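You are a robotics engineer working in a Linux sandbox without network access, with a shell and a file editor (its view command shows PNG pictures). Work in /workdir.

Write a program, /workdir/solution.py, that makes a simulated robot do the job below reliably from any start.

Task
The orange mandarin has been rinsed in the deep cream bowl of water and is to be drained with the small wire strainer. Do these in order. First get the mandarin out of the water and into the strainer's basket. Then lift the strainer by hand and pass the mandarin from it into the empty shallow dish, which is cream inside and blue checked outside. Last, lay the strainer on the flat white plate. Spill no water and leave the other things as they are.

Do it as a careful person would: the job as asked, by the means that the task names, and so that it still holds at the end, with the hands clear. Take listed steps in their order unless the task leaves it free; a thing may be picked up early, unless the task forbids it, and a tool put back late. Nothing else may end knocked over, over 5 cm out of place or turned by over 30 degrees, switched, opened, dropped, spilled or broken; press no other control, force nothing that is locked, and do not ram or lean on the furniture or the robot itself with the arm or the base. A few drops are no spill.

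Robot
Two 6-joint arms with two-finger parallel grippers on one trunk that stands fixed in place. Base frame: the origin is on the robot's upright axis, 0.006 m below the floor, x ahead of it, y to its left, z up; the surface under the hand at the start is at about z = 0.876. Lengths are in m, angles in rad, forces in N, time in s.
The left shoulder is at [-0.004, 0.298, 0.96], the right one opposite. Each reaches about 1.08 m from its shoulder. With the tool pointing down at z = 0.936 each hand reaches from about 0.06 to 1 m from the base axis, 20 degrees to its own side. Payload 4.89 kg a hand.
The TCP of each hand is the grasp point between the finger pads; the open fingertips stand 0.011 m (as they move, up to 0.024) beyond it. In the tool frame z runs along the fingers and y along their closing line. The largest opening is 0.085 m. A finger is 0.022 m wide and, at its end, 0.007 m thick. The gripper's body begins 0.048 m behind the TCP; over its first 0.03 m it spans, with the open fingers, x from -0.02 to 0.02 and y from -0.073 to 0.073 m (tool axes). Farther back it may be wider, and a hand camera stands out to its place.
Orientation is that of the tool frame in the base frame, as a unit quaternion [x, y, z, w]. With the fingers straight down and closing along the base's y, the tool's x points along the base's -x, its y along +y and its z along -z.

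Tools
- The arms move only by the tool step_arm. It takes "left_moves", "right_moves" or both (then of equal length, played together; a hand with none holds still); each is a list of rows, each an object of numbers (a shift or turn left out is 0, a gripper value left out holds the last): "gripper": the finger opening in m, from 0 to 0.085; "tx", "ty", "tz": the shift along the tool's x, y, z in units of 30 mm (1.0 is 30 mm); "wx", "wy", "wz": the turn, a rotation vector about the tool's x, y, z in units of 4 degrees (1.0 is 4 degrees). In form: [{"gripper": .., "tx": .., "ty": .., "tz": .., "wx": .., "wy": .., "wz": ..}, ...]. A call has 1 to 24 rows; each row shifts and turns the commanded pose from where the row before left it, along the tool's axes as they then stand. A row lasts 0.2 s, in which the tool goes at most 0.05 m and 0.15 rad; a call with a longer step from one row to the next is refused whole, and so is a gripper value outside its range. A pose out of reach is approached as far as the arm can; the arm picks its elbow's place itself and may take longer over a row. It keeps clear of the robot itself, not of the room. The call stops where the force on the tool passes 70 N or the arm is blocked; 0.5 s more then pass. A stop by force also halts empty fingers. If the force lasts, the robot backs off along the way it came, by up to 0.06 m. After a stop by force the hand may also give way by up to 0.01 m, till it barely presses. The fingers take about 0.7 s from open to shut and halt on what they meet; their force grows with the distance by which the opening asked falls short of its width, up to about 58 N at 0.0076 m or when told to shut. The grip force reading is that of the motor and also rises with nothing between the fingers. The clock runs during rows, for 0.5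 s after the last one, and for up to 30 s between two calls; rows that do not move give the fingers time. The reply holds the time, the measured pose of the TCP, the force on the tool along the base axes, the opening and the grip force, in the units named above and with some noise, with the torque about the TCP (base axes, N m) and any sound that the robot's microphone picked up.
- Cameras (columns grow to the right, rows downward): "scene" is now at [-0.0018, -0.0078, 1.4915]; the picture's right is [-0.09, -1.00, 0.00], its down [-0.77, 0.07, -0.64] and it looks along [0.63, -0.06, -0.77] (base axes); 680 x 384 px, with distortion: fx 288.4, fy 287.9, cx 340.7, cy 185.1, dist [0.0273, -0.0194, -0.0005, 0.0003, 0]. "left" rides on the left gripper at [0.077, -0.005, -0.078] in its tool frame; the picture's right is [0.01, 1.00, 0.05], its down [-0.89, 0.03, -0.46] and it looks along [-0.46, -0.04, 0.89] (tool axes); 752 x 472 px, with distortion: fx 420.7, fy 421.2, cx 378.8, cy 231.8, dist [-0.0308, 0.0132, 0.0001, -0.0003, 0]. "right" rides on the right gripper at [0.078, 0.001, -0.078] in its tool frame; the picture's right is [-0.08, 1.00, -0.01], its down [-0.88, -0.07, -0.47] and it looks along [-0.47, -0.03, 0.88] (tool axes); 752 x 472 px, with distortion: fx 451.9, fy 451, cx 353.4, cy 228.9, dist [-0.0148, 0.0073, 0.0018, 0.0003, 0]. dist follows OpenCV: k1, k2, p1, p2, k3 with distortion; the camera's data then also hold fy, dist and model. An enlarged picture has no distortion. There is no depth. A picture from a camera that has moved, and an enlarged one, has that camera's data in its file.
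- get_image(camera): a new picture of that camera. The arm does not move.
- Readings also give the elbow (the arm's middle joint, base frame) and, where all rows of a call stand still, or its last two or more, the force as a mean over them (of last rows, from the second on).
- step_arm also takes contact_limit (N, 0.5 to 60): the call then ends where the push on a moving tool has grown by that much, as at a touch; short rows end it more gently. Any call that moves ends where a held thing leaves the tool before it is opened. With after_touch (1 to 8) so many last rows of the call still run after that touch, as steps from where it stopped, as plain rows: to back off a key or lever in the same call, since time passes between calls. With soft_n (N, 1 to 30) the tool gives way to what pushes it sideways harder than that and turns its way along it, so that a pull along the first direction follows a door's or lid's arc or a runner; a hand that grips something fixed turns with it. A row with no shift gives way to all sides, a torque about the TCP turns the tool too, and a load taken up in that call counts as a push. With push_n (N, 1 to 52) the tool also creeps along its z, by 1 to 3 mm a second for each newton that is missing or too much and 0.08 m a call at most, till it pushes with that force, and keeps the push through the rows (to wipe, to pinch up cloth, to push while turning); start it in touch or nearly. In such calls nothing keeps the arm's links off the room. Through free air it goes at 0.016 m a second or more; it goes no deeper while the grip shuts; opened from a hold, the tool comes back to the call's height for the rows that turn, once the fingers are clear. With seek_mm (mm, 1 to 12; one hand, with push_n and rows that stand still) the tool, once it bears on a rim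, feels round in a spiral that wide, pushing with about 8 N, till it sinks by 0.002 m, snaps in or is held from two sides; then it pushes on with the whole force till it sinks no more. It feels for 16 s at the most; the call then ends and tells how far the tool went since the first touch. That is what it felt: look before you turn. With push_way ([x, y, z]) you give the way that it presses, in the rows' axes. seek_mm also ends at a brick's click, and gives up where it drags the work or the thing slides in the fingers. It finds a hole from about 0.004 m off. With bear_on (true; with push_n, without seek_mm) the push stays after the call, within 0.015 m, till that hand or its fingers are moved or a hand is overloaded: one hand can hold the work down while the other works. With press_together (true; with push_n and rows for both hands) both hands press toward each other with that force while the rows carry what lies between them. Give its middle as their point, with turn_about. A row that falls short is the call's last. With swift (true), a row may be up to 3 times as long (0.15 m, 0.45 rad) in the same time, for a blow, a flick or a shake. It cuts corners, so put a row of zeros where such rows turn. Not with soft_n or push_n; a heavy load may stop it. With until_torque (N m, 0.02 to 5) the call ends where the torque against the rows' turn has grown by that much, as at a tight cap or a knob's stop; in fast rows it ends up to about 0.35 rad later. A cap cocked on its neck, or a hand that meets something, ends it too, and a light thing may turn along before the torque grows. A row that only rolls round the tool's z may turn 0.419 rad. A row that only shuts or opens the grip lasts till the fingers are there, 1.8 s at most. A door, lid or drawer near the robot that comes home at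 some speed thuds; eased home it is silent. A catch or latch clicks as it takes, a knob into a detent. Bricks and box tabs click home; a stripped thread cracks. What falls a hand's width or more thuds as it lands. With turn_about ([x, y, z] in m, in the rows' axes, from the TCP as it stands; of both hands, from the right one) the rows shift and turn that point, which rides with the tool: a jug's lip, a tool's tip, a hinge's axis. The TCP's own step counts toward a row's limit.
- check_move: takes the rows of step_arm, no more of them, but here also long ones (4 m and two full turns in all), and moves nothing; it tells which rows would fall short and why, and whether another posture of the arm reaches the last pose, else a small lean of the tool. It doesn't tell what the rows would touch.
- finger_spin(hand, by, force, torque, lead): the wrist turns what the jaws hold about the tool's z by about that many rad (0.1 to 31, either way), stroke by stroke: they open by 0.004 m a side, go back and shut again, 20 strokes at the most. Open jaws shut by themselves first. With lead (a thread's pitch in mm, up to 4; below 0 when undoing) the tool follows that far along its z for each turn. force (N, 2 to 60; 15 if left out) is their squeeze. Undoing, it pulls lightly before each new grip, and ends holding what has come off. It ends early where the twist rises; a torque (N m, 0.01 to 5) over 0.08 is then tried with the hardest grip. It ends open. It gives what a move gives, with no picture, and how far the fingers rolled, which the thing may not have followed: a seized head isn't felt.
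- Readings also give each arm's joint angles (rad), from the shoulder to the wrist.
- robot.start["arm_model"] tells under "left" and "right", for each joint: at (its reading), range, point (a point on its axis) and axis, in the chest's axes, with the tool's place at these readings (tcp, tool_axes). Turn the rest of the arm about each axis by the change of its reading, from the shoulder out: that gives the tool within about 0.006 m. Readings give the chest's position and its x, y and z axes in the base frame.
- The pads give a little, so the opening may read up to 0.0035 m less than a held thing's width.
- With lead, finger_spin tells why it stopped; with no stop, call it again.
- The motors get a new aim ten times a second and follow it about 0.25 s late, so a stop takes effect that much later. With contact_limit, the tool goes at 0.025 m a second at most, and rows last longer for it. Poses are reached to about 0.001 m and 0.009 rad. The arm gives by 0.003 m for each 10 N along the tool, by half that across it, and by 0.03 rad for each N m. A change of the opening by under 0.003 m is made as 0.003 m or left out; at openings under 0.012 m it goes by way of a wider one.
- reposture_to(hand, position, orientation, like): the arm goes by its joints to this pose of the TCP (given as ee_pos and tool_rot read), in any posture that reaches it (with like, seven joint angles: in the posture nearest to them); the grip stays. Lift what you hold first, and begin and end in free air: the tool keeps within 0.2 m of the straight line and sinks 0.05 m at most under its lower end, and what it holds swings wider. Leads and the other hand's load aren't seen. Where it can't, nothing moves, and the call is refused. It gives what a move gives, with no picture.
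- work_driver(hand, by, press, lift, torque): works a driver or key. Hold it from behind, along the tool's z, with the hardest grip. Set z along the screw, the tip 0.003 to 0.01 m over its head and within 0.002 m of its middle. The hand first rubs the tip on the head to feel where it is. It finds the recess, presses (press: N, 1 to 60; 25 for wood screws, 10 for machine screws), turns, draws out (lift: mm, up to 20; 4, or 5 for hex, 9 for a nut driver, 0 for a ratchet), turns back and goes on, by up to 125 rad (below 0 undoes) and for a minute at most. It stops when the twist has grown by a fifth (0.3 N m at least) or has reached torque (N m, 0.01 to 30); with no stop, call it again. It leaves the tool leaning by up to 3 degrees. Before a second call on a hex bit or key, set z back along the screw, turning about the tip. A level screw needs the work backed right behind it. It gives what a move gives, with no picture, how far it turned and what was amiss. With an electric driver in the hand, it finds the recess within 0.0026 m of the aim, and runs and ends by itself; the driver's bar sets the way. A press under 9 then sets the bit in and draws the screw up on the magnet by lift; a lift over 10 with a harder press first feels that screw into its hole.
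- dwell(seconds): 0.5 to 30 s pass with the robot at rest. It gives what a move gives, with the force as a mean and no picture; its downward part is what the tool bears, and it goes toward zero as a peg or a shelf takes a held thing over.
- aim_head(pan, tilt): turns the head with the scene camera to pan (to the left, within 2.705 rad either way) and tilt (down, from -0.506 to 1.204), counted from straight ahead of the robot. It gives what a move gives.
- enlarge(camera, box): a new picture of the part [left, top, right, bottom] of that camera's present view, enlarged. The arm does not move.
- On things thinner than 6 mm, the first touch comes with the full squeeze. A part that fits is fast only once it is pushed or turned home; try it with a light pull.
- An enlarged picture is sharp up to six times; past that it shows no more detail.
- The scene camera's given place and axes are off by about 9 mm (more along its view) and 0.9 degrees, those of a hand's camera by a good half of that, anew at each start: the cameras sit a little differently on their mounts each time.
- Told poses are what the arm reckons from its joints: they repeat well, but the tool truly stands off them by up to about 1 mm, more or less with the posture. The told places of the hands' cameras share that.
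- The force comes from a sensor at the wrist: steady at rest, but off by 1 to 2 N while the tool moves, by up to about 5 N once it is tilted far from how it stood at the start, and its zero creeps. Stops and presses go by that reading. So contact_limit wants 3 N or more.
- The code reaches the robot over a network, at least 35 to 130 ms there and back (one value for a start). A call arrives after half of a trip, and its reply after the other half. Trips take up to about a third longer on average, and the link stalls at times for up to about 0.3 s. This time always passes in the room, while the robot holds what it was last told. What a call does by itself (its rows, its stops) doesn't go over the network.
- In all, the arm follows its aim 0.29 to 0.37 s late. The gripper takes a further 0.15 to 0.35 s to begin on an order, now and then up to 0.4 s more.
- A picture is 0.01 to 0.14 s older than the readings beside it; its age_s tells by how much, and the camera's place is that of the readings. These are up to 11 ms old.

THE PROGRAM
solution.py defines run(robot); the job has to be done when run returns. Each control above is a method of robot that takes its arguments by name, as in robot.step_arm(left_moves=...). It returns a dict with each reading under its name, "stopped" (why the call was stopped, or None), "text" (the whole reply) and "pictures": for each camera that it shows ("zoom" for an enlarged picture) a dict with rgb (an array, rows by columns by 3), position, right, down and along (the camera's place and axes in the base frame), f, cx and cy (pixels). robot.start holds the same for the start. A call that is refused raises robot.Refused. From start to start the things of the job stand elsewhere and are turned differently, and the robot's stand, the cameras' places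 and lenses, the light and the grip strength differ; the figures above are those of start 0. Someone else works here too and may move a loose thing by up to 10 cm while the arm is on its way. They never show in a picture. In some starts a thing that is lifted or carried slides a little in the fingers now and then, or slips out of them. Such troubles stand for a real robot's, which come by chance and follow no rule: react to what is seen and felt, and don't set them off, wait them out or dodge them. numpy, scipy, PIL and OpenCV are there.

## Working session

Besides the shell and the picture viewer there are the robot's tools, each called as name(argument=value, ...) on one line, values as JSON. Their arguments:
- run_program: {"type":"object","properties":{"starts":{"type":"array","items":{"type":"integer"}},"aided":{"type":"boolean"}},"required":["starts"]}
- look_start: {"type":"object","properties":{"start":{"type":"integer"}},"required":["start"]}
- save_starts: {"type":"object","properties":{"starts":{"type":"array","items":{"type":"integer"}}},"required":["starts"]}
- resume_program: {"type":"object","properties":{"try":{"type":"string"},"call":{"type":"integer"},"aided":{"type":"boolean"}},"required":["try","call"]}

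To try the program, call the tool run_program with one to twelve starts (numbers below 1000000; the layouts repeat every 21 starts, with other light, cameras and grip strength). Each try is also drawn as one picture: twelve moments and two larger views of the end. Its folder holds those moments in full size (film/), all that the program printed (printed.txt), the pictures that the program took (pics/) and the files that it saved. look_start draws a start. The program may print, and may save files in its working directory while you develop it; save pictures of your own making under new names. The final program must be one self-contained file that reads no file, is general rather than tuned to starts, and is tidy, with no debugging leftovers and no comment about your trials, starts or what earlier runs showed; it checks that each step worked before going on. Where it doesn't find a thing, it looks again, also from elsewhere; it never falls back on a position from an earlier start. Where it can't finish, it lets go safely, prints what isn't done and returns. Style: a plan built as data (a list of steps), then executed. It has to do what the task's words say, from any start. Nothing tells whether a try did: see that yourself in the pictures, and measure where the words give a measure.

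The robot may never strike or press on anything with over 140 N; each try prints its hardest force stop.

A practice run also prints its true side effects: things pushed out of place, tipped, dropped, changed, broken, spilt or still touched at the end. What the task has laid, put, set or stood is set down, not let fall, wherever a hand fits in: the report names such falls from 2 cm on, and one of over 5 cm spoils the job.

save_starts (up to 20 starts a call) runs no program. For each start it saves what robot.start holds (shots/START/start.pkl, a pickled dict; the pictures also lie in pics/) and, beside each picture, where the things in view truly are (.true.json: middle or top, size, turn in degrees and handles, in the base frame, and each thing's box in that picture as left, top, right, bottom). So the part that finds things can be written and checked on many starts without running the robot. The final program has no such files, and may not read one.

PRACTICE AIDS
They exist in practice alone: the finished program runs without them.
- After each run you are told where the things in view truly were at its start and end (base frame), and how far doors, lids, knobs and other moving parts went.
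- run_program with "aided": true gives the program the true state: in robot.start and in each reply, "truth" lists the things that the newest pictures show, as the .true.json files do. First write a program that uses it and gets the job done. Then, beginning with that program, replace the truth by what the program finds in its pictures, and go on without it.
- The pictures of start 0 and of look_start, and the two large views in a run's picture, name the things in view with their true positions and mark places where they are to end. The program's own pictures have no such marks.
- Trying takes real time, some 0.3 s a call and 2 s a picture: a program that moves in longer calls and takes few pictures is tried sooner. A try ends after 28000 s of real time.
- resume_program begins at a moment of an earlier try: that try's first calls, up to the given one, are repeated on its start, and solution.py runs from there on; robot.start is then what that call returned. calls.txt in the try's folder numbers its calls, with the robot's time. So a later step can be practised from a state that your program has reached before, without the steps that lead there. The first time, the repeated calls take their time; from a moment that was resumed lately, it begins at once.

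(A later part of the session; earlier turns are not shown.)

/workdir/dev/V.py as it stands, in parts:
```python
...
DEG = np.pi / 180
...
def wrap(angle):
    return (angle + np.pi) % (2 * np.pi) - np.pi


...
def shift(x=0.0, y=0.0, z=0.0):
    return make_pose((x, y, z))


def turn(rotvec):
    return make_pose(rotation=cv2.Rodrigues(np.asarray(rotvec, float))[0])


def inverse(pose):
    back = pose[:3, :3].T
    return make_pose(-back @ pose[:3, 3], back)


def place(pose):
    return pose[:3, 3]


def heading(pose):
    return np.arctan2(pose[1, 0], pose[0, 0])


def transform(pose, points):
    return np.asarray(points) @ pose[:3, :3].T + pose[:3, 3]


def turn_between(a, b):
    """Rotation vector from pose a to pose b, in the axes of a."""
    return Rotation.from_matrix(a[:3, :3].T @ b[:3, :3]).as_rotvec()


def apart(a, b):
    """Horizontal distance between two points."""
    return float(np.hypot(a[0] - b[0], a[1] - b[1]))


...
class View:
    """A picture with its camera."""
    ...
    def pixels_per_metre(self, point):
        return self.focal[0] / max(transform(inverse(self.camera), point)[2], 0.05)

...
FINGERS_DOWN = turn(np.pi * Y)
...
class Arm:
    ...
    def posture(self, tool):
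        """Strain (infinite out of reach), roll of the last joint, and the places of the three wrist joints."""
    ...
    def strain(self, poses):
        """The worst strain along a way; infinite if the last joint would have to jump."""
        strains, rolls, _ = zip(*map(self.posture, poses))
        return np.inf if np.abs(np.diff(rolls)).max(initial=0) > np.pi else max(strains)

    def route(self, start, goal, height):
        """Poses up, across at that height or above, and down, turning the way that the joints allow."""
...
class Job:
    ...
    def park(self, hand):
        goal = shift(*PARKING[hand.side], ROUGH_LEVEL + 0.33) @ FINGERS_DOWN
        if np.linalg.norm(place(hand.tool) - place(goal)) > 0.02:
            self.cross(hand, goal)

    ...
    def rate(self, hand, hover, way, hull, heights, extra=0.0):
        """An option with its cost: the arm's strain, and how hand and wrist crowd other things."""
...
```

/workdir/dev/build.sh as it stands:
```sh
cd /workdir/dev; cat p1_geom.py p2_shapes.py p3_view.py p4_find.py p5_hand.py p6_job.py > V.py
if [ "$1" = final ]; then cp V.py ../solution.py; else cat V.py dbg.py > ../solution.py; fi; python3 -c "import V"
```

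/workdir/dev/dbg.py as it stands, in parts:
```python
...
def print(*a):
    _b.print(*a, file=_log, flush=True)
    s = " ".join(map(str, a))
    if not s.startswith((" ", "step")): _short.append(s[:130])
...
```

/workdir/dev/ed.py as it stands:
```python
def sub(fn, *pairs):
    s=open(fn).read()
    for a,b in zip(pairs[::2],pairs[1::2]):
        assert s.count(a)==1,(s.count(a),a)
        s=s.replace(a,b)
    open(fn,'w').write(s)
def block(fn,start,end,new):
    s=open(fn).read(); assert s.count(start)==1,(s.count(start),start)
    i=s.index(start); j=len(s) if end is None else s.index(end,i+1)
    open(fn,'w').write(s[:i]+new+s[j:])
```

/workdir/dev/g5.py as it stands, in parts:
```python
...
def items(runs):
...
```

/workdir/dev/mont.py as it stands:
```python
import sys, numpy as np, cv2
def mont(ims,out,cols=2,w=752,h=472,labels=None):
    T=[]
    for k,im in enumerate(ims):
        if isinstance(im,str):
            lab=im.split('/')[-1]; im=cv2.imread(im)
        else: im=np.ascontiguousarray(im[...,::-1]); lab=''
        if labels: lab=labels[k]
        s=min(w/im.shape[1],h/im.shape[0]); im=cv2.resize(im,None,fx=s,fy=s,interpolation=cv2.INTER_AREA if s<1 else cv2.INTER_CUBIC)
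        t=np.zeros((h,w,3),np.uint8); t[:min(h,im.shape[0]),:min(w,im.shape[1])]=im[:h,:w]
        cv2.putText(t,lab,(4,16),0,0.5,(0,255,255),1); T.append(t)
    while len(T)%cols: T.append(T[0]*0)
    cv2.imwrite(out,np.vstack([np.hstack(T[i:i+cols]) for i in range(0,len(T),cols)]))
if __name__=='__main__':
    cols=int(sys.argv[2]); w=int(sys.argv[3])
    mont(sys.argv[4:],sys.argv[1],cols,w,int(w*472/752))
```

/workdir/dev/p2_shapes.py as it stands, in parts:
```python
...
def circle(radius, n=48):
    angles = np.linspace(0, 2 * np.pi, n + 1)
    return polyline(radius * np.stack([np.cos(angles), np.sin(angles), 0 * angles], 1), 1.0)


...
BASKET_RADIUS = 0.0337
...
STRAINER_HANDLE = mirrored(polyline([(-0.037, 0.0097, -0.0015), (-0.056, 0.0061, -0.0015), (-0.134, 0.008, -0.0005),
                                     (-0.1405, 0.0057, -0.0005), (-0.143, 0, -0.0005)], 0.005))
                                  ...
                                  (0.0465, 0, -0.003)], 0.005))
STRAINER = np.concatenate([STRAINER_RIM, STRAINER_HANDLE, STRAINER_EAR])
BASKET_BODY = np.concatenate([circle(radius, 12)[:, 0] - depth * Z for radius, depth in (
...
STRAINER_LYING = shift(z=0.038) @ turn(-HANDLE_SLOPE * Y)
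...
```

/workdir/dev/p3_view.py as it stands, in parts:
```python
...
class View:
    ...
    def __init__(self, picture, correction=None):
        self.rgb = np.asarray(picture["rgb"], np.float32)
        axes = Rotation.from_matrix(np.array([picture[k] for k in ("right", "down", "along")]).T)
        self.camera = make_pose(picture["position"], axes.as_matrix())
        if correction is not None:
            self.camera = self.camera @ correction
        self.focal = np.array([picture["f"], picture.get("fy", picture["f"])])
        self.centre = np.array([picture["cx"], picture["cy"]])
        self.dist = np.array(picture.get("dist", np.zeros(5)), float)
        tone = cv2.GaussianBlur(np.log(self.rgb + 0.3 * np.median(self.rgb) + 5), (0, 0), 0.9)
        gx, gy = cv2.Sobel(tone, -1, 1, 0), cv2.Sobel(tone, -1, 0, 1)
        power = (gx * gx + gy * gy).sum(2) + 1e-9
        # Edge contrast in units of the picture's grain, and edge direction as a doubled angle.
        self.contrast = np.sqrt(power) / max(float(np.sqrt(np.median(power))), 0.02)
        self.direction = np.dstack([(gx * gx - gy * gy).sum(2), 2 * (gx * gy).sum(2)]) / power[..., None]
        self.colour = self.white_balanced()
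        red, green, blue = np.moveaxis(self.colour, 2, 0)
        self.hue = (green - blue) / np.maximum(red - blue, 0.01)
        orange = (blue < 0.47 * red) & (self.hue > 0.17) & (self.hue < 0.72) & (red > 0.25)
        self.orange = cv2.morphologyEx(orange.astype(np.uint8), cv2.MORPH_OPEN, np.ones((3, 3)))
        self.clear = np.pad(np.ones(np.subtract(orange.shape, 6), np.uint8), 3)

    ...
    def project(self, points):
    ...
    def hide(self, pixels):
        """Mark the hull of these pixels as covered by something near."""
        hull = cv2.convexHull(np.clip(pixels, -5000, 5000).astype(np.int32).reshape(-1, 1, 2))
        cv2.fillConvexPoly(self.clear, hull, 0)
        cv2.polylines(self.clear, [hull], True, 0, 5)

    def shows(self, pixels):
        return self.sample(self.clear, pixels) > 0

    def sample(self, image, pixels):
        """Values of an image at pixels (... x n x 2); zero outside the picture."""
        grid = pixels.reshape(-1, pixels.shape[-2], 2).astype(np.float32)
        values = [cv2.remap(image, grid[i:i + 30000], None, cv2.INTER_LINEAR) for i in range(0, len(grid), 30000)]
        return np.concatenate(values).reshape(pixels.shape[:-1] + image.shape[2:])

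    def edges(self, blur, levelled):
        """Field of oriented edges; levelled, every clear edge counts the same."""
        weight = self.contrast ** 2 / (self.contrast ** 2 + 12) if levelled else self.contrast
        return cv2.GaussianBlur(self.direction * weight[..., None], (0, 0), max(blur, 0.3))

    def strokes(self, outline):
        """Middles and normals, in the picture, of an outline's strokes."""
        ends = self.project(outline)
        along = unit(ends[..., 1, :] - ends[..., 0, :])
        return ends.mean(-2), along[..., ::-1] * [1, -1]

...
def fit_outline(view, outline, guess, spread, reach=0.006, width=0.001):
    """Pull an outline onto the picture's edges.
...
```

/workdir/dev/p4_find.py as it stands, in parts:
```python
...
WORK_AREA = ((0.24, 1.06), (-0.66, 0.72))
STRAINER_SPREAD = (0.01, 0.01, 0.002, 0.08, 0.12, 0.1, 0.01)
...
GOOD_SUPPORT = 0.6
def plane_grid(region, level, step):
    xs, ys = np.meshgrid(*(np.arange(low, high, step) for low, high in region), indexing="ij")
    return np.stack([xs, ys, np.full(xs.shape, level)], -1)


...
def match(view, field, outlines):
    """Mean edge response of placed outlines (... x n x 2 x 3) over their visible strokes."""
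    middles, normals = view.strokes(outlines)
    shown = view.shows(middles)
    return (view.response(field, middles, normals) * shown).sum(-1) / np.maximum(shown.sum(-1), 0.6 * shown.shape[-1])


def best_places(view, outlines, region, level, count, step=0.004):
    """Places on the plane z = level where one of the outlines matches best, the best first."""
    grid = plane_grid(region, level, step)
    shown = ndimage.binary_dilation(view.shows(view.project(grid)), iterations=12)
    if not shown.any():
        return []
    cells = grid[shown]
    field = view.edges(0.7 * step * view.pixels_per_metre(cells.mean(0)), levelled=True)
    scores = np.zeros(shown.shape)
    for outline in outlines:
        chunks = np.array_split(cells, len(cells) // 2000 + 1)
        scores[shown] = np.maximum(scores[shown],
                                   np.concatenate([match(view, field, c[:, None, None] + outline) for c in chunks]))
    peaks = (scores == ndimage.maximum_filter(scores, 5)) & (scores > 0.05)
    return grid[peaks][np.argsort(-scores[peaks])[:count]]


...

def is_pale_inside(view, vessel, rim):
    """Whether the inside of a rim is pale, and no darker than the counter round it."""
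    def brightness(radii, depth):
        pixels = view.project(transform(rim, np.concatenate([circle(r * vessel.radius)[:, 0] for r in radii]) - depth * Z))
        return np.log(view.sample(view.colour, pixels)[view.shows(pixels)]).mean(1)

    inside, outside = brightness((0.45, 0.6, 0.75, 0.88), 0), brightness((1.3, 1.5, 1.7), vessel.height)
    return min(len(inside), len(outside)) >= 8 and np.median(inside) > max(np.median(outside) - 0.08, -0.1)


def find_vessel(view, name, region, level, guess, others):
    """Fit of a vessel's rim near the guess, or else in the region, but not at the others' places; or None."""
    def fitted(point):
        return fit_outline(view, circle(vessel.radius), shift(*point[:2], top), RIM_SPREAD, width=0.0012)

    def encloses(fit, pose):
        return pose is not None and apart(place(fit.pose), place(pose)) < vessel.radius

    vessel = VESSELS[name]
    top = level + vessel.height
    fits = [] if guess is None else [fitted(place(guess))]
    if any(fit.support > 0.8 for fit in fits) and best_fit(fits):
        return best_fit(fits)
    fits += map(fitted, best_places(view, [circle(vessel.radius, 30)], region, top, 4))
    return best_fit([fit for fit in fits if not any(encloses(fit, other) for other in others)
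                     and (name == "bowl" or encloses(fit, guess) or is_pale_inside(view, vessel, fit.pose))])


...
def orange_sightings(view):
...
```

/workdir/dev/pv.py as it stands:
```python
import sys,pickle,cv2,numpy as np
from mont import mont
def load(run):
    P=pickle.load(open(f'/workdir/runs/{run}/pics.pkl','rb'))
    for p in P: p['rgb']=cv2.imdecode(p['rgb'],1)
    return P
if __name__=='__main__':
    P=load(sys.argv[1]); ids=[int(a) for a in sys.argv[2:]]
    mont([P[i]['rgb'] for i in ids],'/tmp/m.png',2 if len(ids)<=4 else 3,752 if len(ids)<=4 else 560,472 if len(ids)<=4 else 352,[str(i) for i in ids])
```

```bash
cd /workdir/dev; python3 - <<'E'
from pv import *
from V import View
ims=[]
for r in ('023_start12','023_start16','010_start5','023_start18'):
    v=View(load(r)[5]); w=v.contrast**2/(v.contrast**2+12); ims.append(np.dstack([w*255]*3).astype(np.uint8)); print(v.rgb.shape,v.pixels_per_metre([.5,-.2,.9]))
mont(ims,'/tmp/m.png',2,752,472,list('abcd'))
E
```

```text
(385, 680, 3) 847.6980443291368
(385, 680, 3) 839.8767031930968
(385, 680, 3) 818.2726753769082
(385, 680, 3) 836.5454931612045
```

View /tmp/m.png

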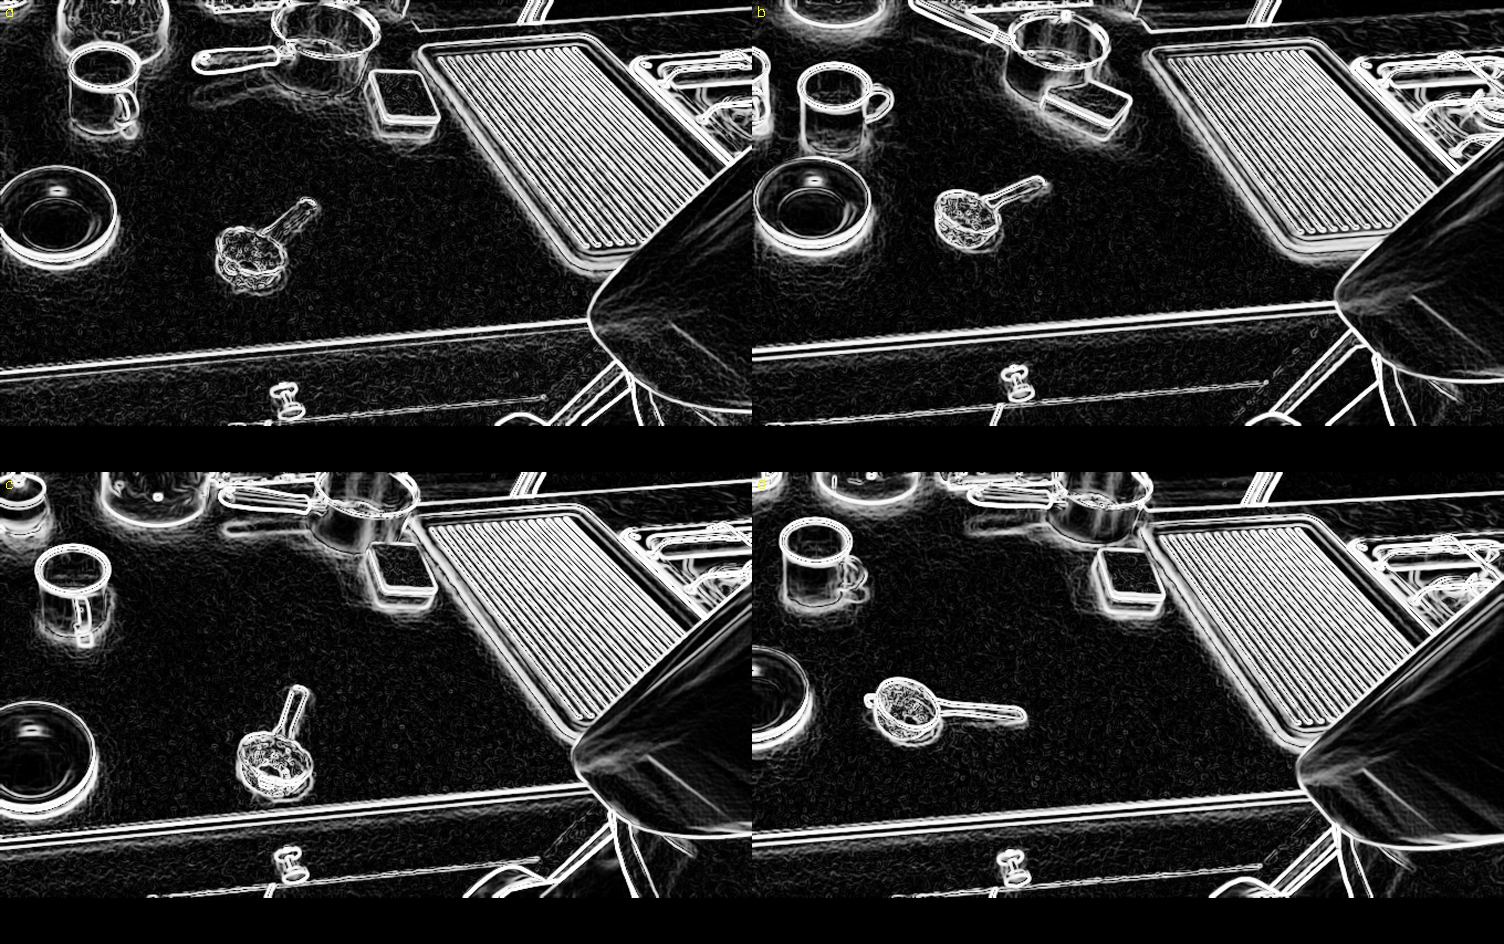

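```bash
cd /workdir/dev; python3 - <<'E'
from ed import *
block('p4_find.py','def best_places','def is_pale_inside','''def best_places(view, region, level, count, rate, step=0.004):
    """The places on the plane z = level that rate(places, edge field) likes best, the best first."""
    grid = plane_grid(region, level, step)
    shown = ndimage.binary_dilation(view.shows(view.project(grid)), iterations=12)
    if not shown.any():
        return []
    cells = grid[shown]
    field = view.edges(0.7 * step * view.pixels_per_metre(cells.mean(0)), levelled=True)
    scores = np.zeros(shown.shape)
    scores[shown] = np.concatenate([rate(chunk, field) for chunk in np.array_split(cells, len(cells) // 2000 + 1)])
    peaks = (scores == ndimage.maximum_filter(scores, 5)) & (scores > 0.05)
    return grid[peaks][np.argsort(-scores[peaks])[:count]]


def best_fit(fits):
    sound = [fit for fit in fits if fit.support > GOOD_SUPPORT and abs(fit.scale - 1) < 0.07]
    return max(sound, key=lambda fit: fit.support, default=None)


def find_strainer(view, region, level, guess):
    """Fit of the strainer near the guess, or else in the region; None if it isn't seen.

    It shows as a patch of fine edges with a thin handle, on plain ground.
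    """
    def turned(shape, n):
        return np.array([transform(turn(2 * np.pi * k / n * Z) @ STRAINER_LYING, shape) for k in range(n)])

    def basket_likeness(points, field):
        rim = match(view, field, points[:, None, None, None] + turned(circle(BASKET_RADIUS, 14), 4)).max(1)
        mesh, ground = (view.busyness(points[:, None] + circle(r, 14)[:, 0] + 0.025 * Z) for r in (0.022, 0.06))
        return rim + mesh - 2 * ground

    def fitted(pose):
        fit = fit_outline(view, STRAINER, pose, STRAINER_SPREAD)
        return fit._replace(support=fit.support - max(0, view.busyness(transform(fit.pose, HANDLE_FLANKS)) - 0.2))

    def rocked(pose):
        return shift(*place(pose)) @ turn(heading(pose) * Z)

    fits = [] if guess is None else [fitted(guess), fitted(rocked(guess))]
    if any(fit.support > 0.75 for fit in fits):
        return best_fit(fits)
    wires, flanks = turned(STRAINER_HANDLE, 120), turned(HANDLE_FLANKS, 120)
    starts = []
    for point in best_places(view, region, level, 12, basket_likeness):
        field = view.edges(0.002 * view.pixels_per_metre(point), levelled=True)
        basket = basket_likeness(point[None], field)
        handle = match(view, field, wires + point) + (view.busyness(wires.mean(2) + point) - 2 * view.busyness(flanks + point))
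        scores = np.minimum(basket, handle) + (basket + handle) / 2
        starts.append((scores.max(), shift(*point) @ turn(2 * np.pi * scores.argmax() / len(scores) * Z)))
    starts.sort(key=lambda start: -start[0])
    poses = [pose @ STRAINER_LYING for _, pose in starts[:3]]
    return best_fit(fits + [fitted(pose) for pose in poses + [rocked(pose) for pose in poses[:1]]])


''')
sub('p4_find.py','''    fits += map(fitted, best_places(view, [circle(vessel.radius, 30)], region, top, 4))
''','''    fits += map(fitted, best_places(view, region, top, 4, rim_likeness))
''','''    def encloses(fit, pose):
''','''    def rim_likeness(points, field):
        return match(view, field, points[:, None, None] + circle(vessel.radius, 30))

    def encloses(fit, pose):
''')
sub('p3_view.py','''        weight = self.contrast ** 2 / (self.contrast ** 2 + 12) if levelled else self.contrast
''','''        weight = self.edginess if levelled else self.contrast
''','''        self.direction = np.dstack''','''        self.edginess = self.contrast ** 2 / (self.contrast ** 2 + 12)
        self.direction = np.dstack''','''    def strokes(self, outline):
''','''    def busyness(self, points):
        """How much of the picture is edges at the visible ones of these points (... x n x 3), from 0 to 1."""
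        pixels = self.project(points)
        shown = self.shows(pixels)
        return (self.sample(self.edginess, pixels) * shown).sum(-1) / np.maximum(shown.sum(-1), 0.5 * shown.shape[-1])

    def strokes(self, outline):
''')
sub('p2_shapes.py','''STRAINER = np.concatenate''','''HANDLE_FLANKS = np.array(list(itertools.product(np.arange(-0.15, -0.07, 0.008), (-0.027, -0.021, 0.021, 0.027), [0])))
STRAINER = np.concatenate''')
E
bash build.sh
cat > h3.py <<'E'
import sys,glob,pickle,time; import V; from V import *; from pv import load
from multiprocessing import Pool
cv2.setNumThreads(1)
bf=V.best_fit; last=[None]
def b2(f): last[0]=f; return bf(f)
V.best_fit=b2
def one(run):
    out=[]; P=load(run)
    T=[p['T'] for p in P if 'strainer' in p['T']][0]
    for k in (5,6,7):
        view=View(P[k])
        for s in orange_sightings(view): view.hide(s.hull)
        t0=time.process_time(); f=find_strainer(view,WORK_AREA,.87,None); t0=time.process_time()-t0
        tr=lambda f: apart(transform(f.pose,[-.0475,0,0]),T['strainer']['centre'])<.05 and abs(wrap(heading(f.pose)-T['strainer']['yaw']*DEG))<.3
        out.append(('ok' if f and tr(f) else 'WRONG' if f else '--')+' %s %.2f/%.2f'%(''.join('T' if tr(x) else 'f' for x in last[0]),max([x.support for x in last[0] if tr(x)],default=0),max([x.support for x in last[0] if not tr(x)],default=0)))
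    return run+' '+' | '.join(out)+' %.1fs'%t0
if __name__=='__main__':
    runs=[r.split('/')[-2] for g in sys.argv[1:] for r in sorted(glob.glob(f'../runs/{g}_*/pics.pkl'))]
    print('\n'.join(Pool(2).map(one,runs)))
E
time python3 h3.py 009 010 023
```

```text
009_start0 ok TffT 0.84/0.51 | ok TfTT 0.83/0.37 | -- ffff 0.00/0.41 1.1s
009_start1 ok TffT 0.88/0.53 | ok TffT 0.91/0.47 | WRONG ffff 0.00/0.60 1.1s
009_start11 ok TffT 0.93/0.49 | ok TffT 0.92/0.46 | -- ffff 0.00/0.43 1.1s
009_start2 ok TTTT 0.98/0.00 | ok TffT 0.97/0.73 | -- ffff 0.00/0.48 1.1s
010_start10 ok TffT 0.89/0.26 | ok TffT 0.82/0.47 | -- ffff 0.00/0.47 1.2s
010_start2 ok TTfT 1.00/0.49 | ok TffT 0.97/0.39 | WRONG ffff 0.00/0.60 1.0s
010_start3 ok TTfT 0.73/0.29 | ok TTfT 0.70/0.29 | -- ffff 0.00/0.55 1.2s
010_start4 ok TTfT 0.76/0.42 | ok TTfT 0.76/0.50 | WRONG ffff 0.00/0.78 1.2s
010_start5 ok TTfT 0.87/0.42 | ok TffT 0.85/0.42 | -- ffff 0.00/0.41 1.1s
010_start6 -- TffT 0.55/0.44 | ok TTfT 0.84/0.38 | -- ffff 0.00/0.44 1.2s
010_start7 ok TTfT 0.93/0.41 | ok TTfT 0.90/0.38 | -- ffff 0.00/0.55 1.1s
010_start8 ok TffT 0.88/0.42 | ok TffT 0.89/0.53 | -- ffff 0.00/0.35 1.1s
010_start9 ok TffT 0.81/0.30 | ok TffT 0.81/0.40 | -- ffff 0.00/0.39 1.2s
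023_start12 -- fTff 0.44/0.39 | WRONG fTff 0.56/0.65 | -- ffff 0.00/0.47 1.2s
023_start13 ok TffT 0.97/0.51 | ok TffT 0.94/0.47 | -- ffff 0.00/0.42 1.1s
023_start14 ok TffT 0.94/0.52 | WRONG ffff 0.00/0.73 | -- ffff 0.00/0.56 1.1s
023_start15 ok TTTT 0.94/0.00 | ok TffT 0.91/0.38 | -- ffff 0.00/0.38 1.2s
023_start16 ok fTff 0.70/0.56 | ok TTfT 0.82/0.46 | -- ffff 0.00/0.54 1.1s
023_start17 ok TTfT 0.75/0.53 | ok TffT 0.82/0.58 | WRONG ffff 0.00/0.78 1.1s
023_start18 ok TffT 0.97/0.72 | ok TffT 0.94/0.67 | WRONG ffff 0.00/0.62 1.1s
023_start19 ok TffT 0.95/0.40 | ok TffT 0.91/0.47 | -- ffff 0.00/0.52 1.1s
023_start20 ok TffT 0.90/0.41 | ok TffT 1.00/0.40 | -- ffff 0.00/0.38 1.1s
023_start4 WRONG ffff 0.00/0.61 | ok TffT 0.67/0.67 | ok TffT 0.77/0.57 1.4s
023_start7 ok TTfT 0.88/0.41 | ok TTfT 0.87/0.40 | -- ffff 0.00/0.54 1.1s
real	0m50.678s
user	1m33.351s
sys	0m4.631s
```

```bash
cd /workdir/dev; cat > h4.py <<'E'
import sys; from h3 import *; from mont import mont
ims=[]
for a in sys.argv[1:]:
    run,k=a.split(':'); p=load(run)[int(k)]; view=View(p)
    for s in orange_sightings(view): view.hide(s.hull)
    find_strainer(view,WORK_AREA,.87,None); im=p['rgb'].copy()
    for i,f in enumerate(last[0][:3]):
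        c=[(255,0,0),(0,255,0),(0,255,255)][i]
        for q in view.project(transform(f.pose,STRAINER[:,0])): cv2.circle(im,tuple(int(x) for x in q),0,c)
        cv2.putText(im,'%.2f'%f.support,tuple(int(x) for x in view.project(place(f.pose))+20),0,.5,c)
    ims.append(im)
mont(ims,'/tmp/m.png',2,752,426,sys.argv[1:])
E
python3 h4.py 010_start4:7 010_start6:5 023_start12:5 023_start12:6 023_start4:5 023_start17:7
```

```text
(no output)
```

View /tmp/m.png

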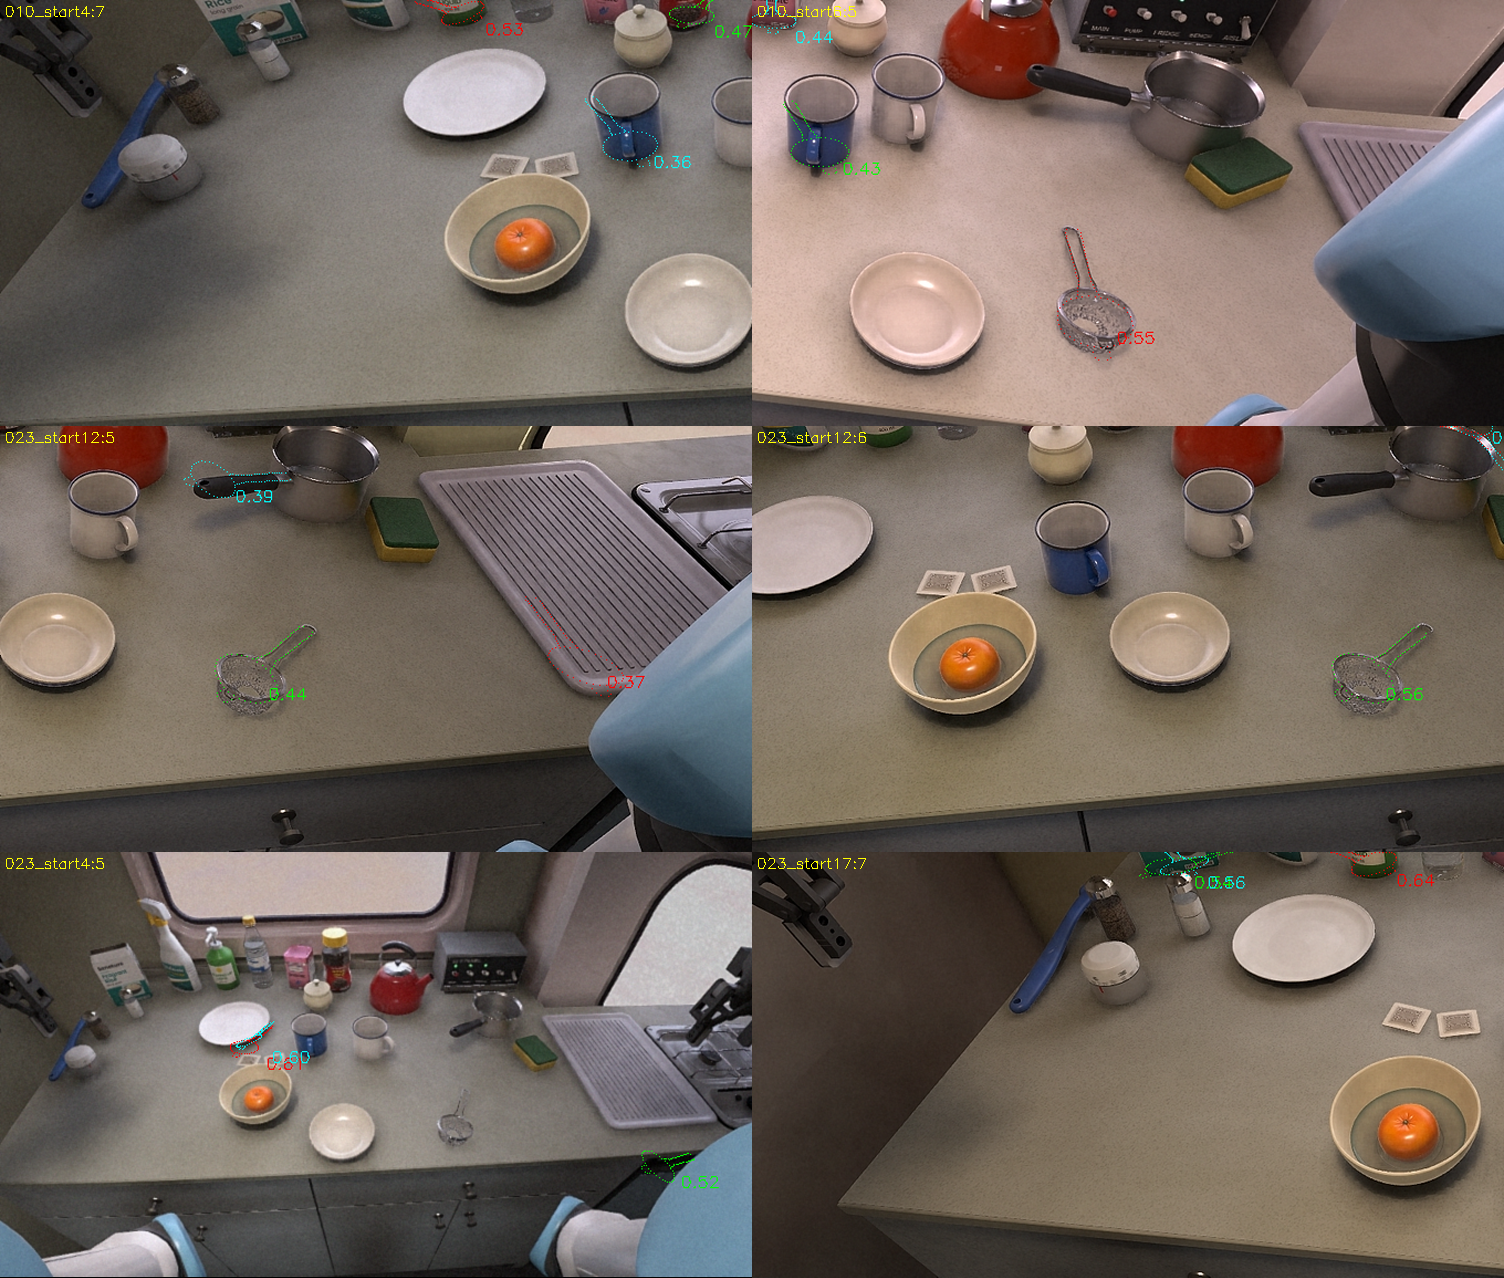

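```bash
cd /workdir/dev; cat > h5.py <<'E'
import sys,glob,pickle; from V import *; from pv import load
from multiprocessing import Pool
cv2.setNumThreads(1)
def turned(shape, n): return np.array([transform(turn(2 * np.pi * k / n * Z) @ STRAINER_LYING, shape) for k in range(n)])
def one(run):
    out=[]; P=load(run)
    T=[p['T'] for p in P if 'strainer' in p['T']][0]
    ks=[k for k,p in enumerate(P) if p['cam']=='scene' and p['f']>400][:3]
    for k in ks:
        view=View(P[k]); level=.87
        for s in orange_sightings(view): view.hide(s.hull)
        z=view.pixels_per_metre([.55,0,.87])
        tangle=cv2.GaussianBlur(view.edginess,(0,0),.004*z)-np.linalg.norm(view.edges(.004*z,True),axis=2)
        plain=(1-view.edginess)*view.clear
        mean=lambda im,pts: view.sample(im,view.project(pts)).mean(-1)
        body=np.concatenate([circle(r,n)[:,0] for r,n in((.022,14),(.011,6))])+.025*Z; halo=circle(.06,20)[:,0]+.025*Z
        def bl(points,field): return 2*mean(tangle,points[:,None]+body)+mean(plain,points[:,None]+halo)-.7
        wires,flanks=turned(STRAINER_HANDLE,120),turned(HANDLE_FLANKS,120)
        for i,point in enumerate(best_places(view,WORK_AREA,level,6,bl)):
            field=view.edges(.003*z,True)
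            h=match(view,field,wires+point)+mean(plain,flanks+point)
            pose=shift(*point)@turn(2*np.pi*h.argmax()/120*Z)@STRAINER_LYING
            f=fit_outline(view,STRAINER,pose,STRAINER_SPREAD,reach=.009)
            true=apart(transform(f.pose,[-.0475,0,0]),T['strainer']['centre'])<.05 and abs(wrap(heading(f.pose)-T['strainer']['yaw']*DEG))<.3
            out.append((run,k,bool(true),i,mean(tangle,point+body),mean(plain,point+halo),h.max(),f.support,view.shows(view.project(transform(f.pose,STRAINER[:,0]))).mean(),*point[:2]))
    return out
if __name__=='__main__':
    runs=[r.split('/')[-2] for g in sys.argv[1:] for r in sorted(glob.glob(f'../runs/{g}_*/pics.pkl'))]
    R=sum(Pool(2).map(one,runs),[]); pickle.dump(R,open('/tmp/h5.pkl','wb'))
    sc=lambda r:2*r[4]+r[5]+r[6]
    A=np.array([r[3:9]+(sc(r),) for r in R if r[2]]); print(len(A),len(set(r[0] for r in R if r[2])),len(runs)); print(np.percentile(A,[0,5,50,100],axis=0).round(2))
    for r in sorted([r for r in R if r[2]],key=sc)[:6]: print('T',r[:2],np.round(r[3:],2).tolist(),round(sc(r),2))
    for r in sorted([r for r in R if not r[2]],key=sc)[-12:]: print('F',r[:2],np.round(r[3:],2).tolist(),round(sc(r),2))
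E
time python3 h5.py 009 010 023
```

```text
99 24 24
[[0.   0.2  0.67 1.05 0.29 0.91 2.44]
 [0.   0.25 0.84 1.09 0.45 1.   2.56]
 [1.   0.32 0.92 1.25 0.75 1.   2.81]
 [5.   0.42 0.97 1.46 1.   1.   3.16]]
T ('023_start4', 6) [2.0, 0.2, 0.94, 1.1, 0.65, 1.0, 0.43, -0.17] 2.44
T ('023_start20', 5) [3.0, 0.25, 0.89, 1.11, 0.53, 1.0, 0.43, -0.24] 2.49
T ('010_start10', 6) [4.0, 0.3, 0.82, 1.08, 0.57, 1.0, 0.55, -0.12] 2.49
T ('010_start9', 5) [4.0, 0.21, 0.94, 1.19, 0.75, 1.0, 0.47, -0.07] 2.56
T ('023_start12', 5) [2.0, 0.28, 0.94, 1.05, 0.35, 1.0, 0.46, -0.21] 2.56
T ('010_start9', 5) [3.0, 0.23, 0.93, 1.17, 0.57, 1.0, 0.45, -0.08] 2.56
F ('023_start14', 7) [3.0, 0.38, 0.69, 1.33, 0.71, 0.87, 0.9, 0.62] 2.78
F ('009_start11', 7) [1.0, 0.49, 0.79, 1.01, 0.4, 0.98, 0.89, 0.63] 2.78
F ('010_start8', 6) [2.0, 0.38, 0.77, 1.27, 0.59, 1.0, 0.76, -0.3] 2.79
F ('010_start6', 7) [1.0, 0.59, 0.49, 1.12, 0.67, 0.74, 0.92, 0.64] 2.8
F ('009_start11', 7) [2.0, 0.48, 0.78, 1.07, 0.38, 0.92, 0.91, 0.64] 2.81
F ('023_start13', 7) [3.0, 0.42, 0.64, 1.33, 0.44, 1.0, 0.8, 0.72] 2.81
F ('010_start8', 7) [0.0, 0.51, 0.71, 1.11, 0.41, 1.0, 0.74, 0.71] 2.83
F ('009_start1', 7) [3.0, 0.4, 0.82, 1.23, 0.53, 1.0, 0.82, 0.72] 2.84
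F ('023_start20', 7) [0.0, 0.51, 0.68, 1.18, 0.38, 1.0, 0.85, 0.72] 2.88
F ('009_start1', 7) [0.0, 0.46, 0.77, 1.2, 0.54, 1.0, 0.83, 0.72] 2.89
F ('010_start6', 7) [0.0, 0.52, 0.68, 1.19, 0.44, 0.84, 0.9, 0.63] 2.91
F ('023_start17', 7) [0.0, 0.55, 0.79, 1.1, 0.49, 1.0, 0.87, 0.58] 2.98
real	0m25.155s
user	0m48.024s
sys	0m0.632s
```

```bash
cd /workdir/dev; cat V.py > ../solution.py; cat >> ../solution.py <<'E'

def run(robot):
    import json
    job=Job(robot); f=open('c.txt','w'); rng=np.random.default_rng(0)
    for h in job.hands: job.park(h)
    for k in range(700):
        h=job.hands[k%2]; s=1 if k%2==0 else -1
        while True:
            p=shift(rng.uniform(.25,.7),s*rng.uniform(-.5,.15),rng.uniform(.9,1.15))@turn(rng.uniform(0,6.28)*Z)@turn(rng.uniform(-45,45)*DEG*Y)@FINGERS_DOWN
            if np.isfinite(h.arm.strain([p])):
                try: way=h.arm.route(h.tool,p,1.0); break
                except Setback: pass
        way=[h.tool,way[0]]+way[1:-2:3]+way[-2:]
        rows=[dict(zip(("tx","ty","tz","wx","wy","wz"),map(float,[*place(inverse(a)@b)/.03,*turn_between(a,b)/(4*DEG)]))) for a,b in zip(way,way[1:])]
        try: r=robot.check_move(**{h.side+'_moves':rows})
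        except robot.Refused as e: r={'text':'REF '+str(e)}
        st,roll,J=h.arm.posture(p)
        print(json.dumps([h.side,p.tolist(),float(st),J.tolist(),h.arm.base.tolist(),r['text'],sorted(r)]),file=f,flush=True)
E
```

```text
(no output)
```

run_program(starts=[20], aided=true)

```text
start 20: the program ran to its end; ended at 70 s after 704 calls; force stops 0; side effects: none; picture: runs/024_start20/film.png
truly, at the start (base frame, m): mandarin middle [0.492, 0.194, 0.9], turned -107.0 degrees; tea strainer middle [0.431, -0.297, 0.892], turned 45.0 degrees; checked dish middle [0.526, -0.021, 0.884], turned -153.0 degrees; side plate middle [0.824, 0.281, 0.879], turned 50.0 degrees; cereal bowl middle [0.492, 0.194, 0.903], turned -107.0 degrees; milk pan middle [0.677, -0.396, 0.917], turned 48.0 degrees; sponge middle [0.655, -0.452, 0.885]; enamel mug middle [0.654, -0.076, 0.909], turned -144.0 degrees; tea bag middle [0.668, 0.168, 0.872]; tea bag middle [0.674, 0.233, 0.872]
truly, at the end (base frame, m): mandarin middle [0.492, 0.194, 0.9], turned -107.0 degrees; tea strainer middle [0.431, -0.297, 0.892], turned 45.0 degrees; checked dish middle [0.526, -0.021, 0.884], turned -153.0 degrees; side plate middle [0.824, 0.281, 0.879], turned 50.0 degrees; draining board middle [0.569, -0.703, 0.874], turned -92.0 degrees; cereal bowl middle [0.492, 0.194, 0.903], turned -107.0 degrees
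```

```bash
cd /workdir/dev; python3 - <<'E'
import json,re,collections,numpy as np
R=[json.loads(l) for l in open('../runs/024_start20/c.txt')]
print(R[0][6]); C=collections.Counter(re.sub(r'-?[\d.]+','N',r[5])[:330] for r in R)
for t,n in C.most_common(9): print(n,t)
E
```

```text
['every row is in reach', 'pictures', 'stopped', 'text', 'truth']
681 every row is in reach
7 left hand would fall short: row N, N, N (row N: the arm would meet the other arm; short by N m and N rad; no clear posture reaches the last pose from here; it does with the tool turned by [N, N, N] rad about the base axes)
4 right hand would fall short: row N, N, N (row N: the arm would meet the other arm; short by N m and N rad; no clear posture reaches the last pose from here; it does with the tool turned by [N, N, N] rad about the base axes)
2 left hand would fall short: row N, N, N, N (row N: the arm would meet the other arm; short by N m and N rad; no clear posture reaches the last pose from here; it does with the tool turned by [N, N, N] rad about the base axes)
2 left hand would fall short: row N, N, N, N, N (row N: the arm would meet the other arm; short by N m and N rad; no clear posture reaches the last pose from here)
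1 left hand would fall short: row N, N, N, N (row N: the arm would meet the other arm; short by N m and N rad; no clear posture reaches the last pose from here)
1 right hand would fall short: row N, N (row N: the arm would meet the other arm; short by N m and N rad; no clear posture reaches the last pose from here; it does with the tool turned by [N, N, N] rad about the base axes)
1 left hand would fall short: row N (row N: the arm would meet the other arm; short by N m and N rad; no clear posture reaches the last pose from here; it does with the tool turned by [N, N, N] rad about the base axes)
1 left hand would fall short: row N, N, N (row N: the arm would meet the other arm; short by N m and N rad; no clear posture reaches the last pose from here)
```

```bash
cd /workdir/dev; python3 - <<'E'
import json,re,collections,numpy as np
R=[json.loads(l) for l in open('../runs/024_start20/c.txt')]
P={"right": (0.38, 0.48), "left": (0.36, -0.62)}
D=[]
for h,p,st,J,b,t,_ in R:
    J=np.array(J); p=np.array(p); d=np.linalg.norm(J[:,:2]-P[h],axis=1).min(); bad='every' not in t
    D.append((d,bad))
    if bad: print(h,p[:3,3].round(2),'w',J[0].round(2),'k',J[1].round(2),'d %.2f'%d,re.findall(r'short by [\d.]+',t))
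D.sort(); print([(round(d,2),int(b)) for d,b in D[:50]]); print(R[0][4],R[1][4])
E
python3 - <<'E'
import sys; sys.path.insert(0,'/workdir/dev')
from pv import *
P=load('023_start20'); print({k:v for k,v in P[16]['read'].items() if 'elbow' in k or 'joint' in k})
E
```

```text
right [0.51 0.37 1.1 ] w [0.34 0.38 1.28] k [0.3  0.3  1.24] d 0.10 ['short by 0.028']
left [ 0.28 -0.25  0.98] w [ 0.23 -0.28  1.22] k [ 0.19 -0.19  1.22] d 0.37 ['short by 0.022']
left [ 0.4  -0.28  1.11] w [ 0.25 -0.23  1.29] k [ 0.21 -0.16  1.24] d 0.40 ['short by 0.016']
left [ 0.26 -0.39  1.03] w [ 0.37 -0.3   1.23] k [ 0.32 -0.22  1.22] d 0.32 ['short by 0.008']
left [ 0.26 -0.05  1.15] w [ 0.15 -0.12  1.36] k [ 0.11 -0.03  1.37] d 0.54 ['short by 0.016']
left [ 0.26 -0.24  1.02] w [ 0.3  -0.29  1.26] k [ 0.26 -0.2   1.28] d 0.34 ['short by 0.009']
left [ 0.26 -0.25  1.12] w [ 0.15 -0.38  1.29] k [ 0.13 -0.3   1.34] d 0.32 ['short by 0.07']
left [ 0.39 -0.2   1.06] w [ 0.23 -0.2   1.25] k [ 0.18 -0.12  1.21] d 0.44 ['short by 0.049']
right [0.31 0.22 0.92] w [0.19 0.24 1.12] k [0.15 0.15 1.11] d 0.30 ['short by 0.012']
right [0.26 0.41 1.1 ] w [0.11 0.35 1.29] k [0.09 0.27 1.24] d 0.29 ['short by 0.136']
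left [ 0.29 -0.29  1.05] w [ 0.22 -0.21  1.27] k [ 0.18 -0.13  1.23] d 0.43 ['short by 0.063']
left [ 0.32 -0.24  0.99] w [ 0.24 -0.34  1.2 ] k [ 0.2  -0.25  1.23] d 0.31 ['short by 0.065']
left [ 0.31 -0.38  1.08] w [ 0.23 -0.38  1.31] k [ 0.19 -0.28  1.29] d 0.28 ['short by 0.08']
left [ 0.3  -0.21  1.06] w [ 0.26 -0.26  1.3 ] k [ 0.21 -0.17  1.31] d 0.38 ['short by 0.027']
left [ 0.31 -0.27  0.93] w [ 0.17 -0.3   1.12] k [ 0.13 -0.21  1.12] d 0.37 ['short by 0.013']
right [0.25 0.26 1.  ] w [0.28 0.34 1.23] k [0.24 0.25 1.26] d 0.18 ['short by 0.019']
left [ 0.27 -0.37  0.95] w [ 0.28 -0.37  1.19] k [ 0.24 -0.28  1.19] d 0.26 ['short by 0.028']
left [ 0.27 -0.44  0.91] w [ 0.25 -0.4   1.15] k [ 0.21 -0.31  1.13] d 0.24 ['short by 0.044']
right [0.26 0.35 0.98] w [0.21 0.32 1.22] k [0.17 0.23 1.2 ] d 0.23 ['short by 0.037']
[(np.float64(0.1), 0), (np.float64(0.1), 1), (np.float64(0.11), 0), (np.float64(0.12), 0), (np.float64(0.12), 0), (np.float64(0.14), 0), (np.float64(0.14), 0), (np.float64(0.15), 0), (np.float64(0.15), 0), (np.float64(0.15), 0), (np.float64(0.15), 0), (np.float64(0.15), 0), (np.float64(0.16), 0), (np.float64(0.17), 0), (np.float64(0.17), 0), (np.float64(0.17), 0), (np.float64(0.17), 0), (np.float64(0.18), 1), (np.float64(0.18), 0), (np.float64(0.18), 0), (np.float64(0.18), 0), (np.float64(0.18), 0), (np.float64(0.18), 0), (np.float64(0.19), 0), (np.float64(0.19), 0), (np.float64(0.19), 0), (np.float64(0.2), 0), (np.float64(0.2), 0), (np.float64(0.2), 0), (np.float64(0.2), 0), (np.float64(0.2), 0), (np.float64(0.21), 0), (np.float64(0.21), 0), (np.float64(0.21), 0), (np.float64(0.21), 0), (np.float64(0.22), 0), (np.float64(0.22), 0), (np.float64(0.22), 0), (np.float64(0.22), 0), (np.float64(0.22), 0), (np.float64(0.22), 0), (np.float64(0.22), 0), (np.float64(0.22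), 0), (np.float64(0.22), 0), (np.float64(0.23), 0), (np.float64(0.23), 0), (np.float64(0.23), 0), (np.float64(0.23), 0), (np.float64(0.23), 1), (np.float64(0.24), 0)]
[0.06, 0.4198, 0.9601] [0.06, -0.42019999999999996, 0.9601]
{'left_joint angles': [0.913, 0.452, 0.0, 1.192, 1.901, 1.524, 0.878], 'left_elbow': [0.1679, 0.2689, 1.342], 'right_joint angles': [-0.972, -0.356, 0.0, 1.716, 1.358, 1.569, -0.972], 'right_elbow': [-0.0181, -0.2941, 1.3579], "left joints allow a turn about the tool's z of": [3.84, -2.094], "right joints allow a turn about the tool's z of": [4.014, -2.094]}
```

View /workdir/runs/023_start20/film/05_94s.png

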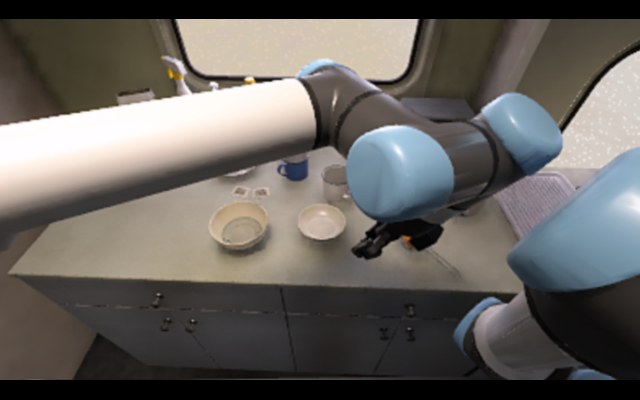

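```bash
cd /workdir/dev; python3 - <<'E'
import json,numpy as np
R=[json.loads(l) for l in open('../runs/024_start20/c.txt')]
for side in ('left','right'):
  for name,fn in (('base',lambda J,b,p: np.linalg.norm(J[:,:2]-np.array(b[:2])*[1,-1],axis=1).min()),('inner',lambda J,b,p: np.linalg.norm(J[:,:2]-[0.06,-.3*np.sign(b[1])],axis=1).min())):
    D=sorted((fn(np.array(J),b,np.array(p)),'every' not in t) for h,p,st,J,b,t,_ in R if h==side)
    print(side,name,'bad at',[round(float(d),2) for d,b in D if b],'good below',[(x,sum(d<x and not b for d,b in D)) for x in (.15,.2,.25,.3,.35)])
E
```

```text
left base bad at [0.1, 0.16, 0.17, 0.19, 0.2, 0.22, 0.22, 0.26, 0.26, 0.27, 0.27, 0.28, 0.32, 0.33] good below [(0.15, np.int64(0)), (0.2, np.int64(0)), (0.25, np.int64(4)), (0.3, np.int64(12)), (0.35, np.int64(41))]
left inner bad at [0.07, 0.11, 0.13, 0.15, 0.15, 0.17, 0.18, 0.18, 0.19, 0.2, 0.2, 0.2, 0.22, 0.27] good below [(0.15, np.int64(0)), (0.2, np.int64(2)), (0.25, np.int64(23)), (0.3, np.int64(50)), (0.35, np.int64(88))]
right base bad at [0.08, 0.18, 0.22, 0.24, 0.27] good below [(0.15, np.int64(2)), (0.2, np.int64(2)), (0.25, np.int64(13)), (0.3, np.int64(25)), (0.35, np.int64(43))]
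right inner bad at [0.04, 0.13, 0.14, 0.19, 0.24] good below [(0.15, np.int64(3)), (0.2, np.int64(12)), (0.25, np.int64(28)), (0.3, np.int64(59)), (0.35, np.int64(95))]
```

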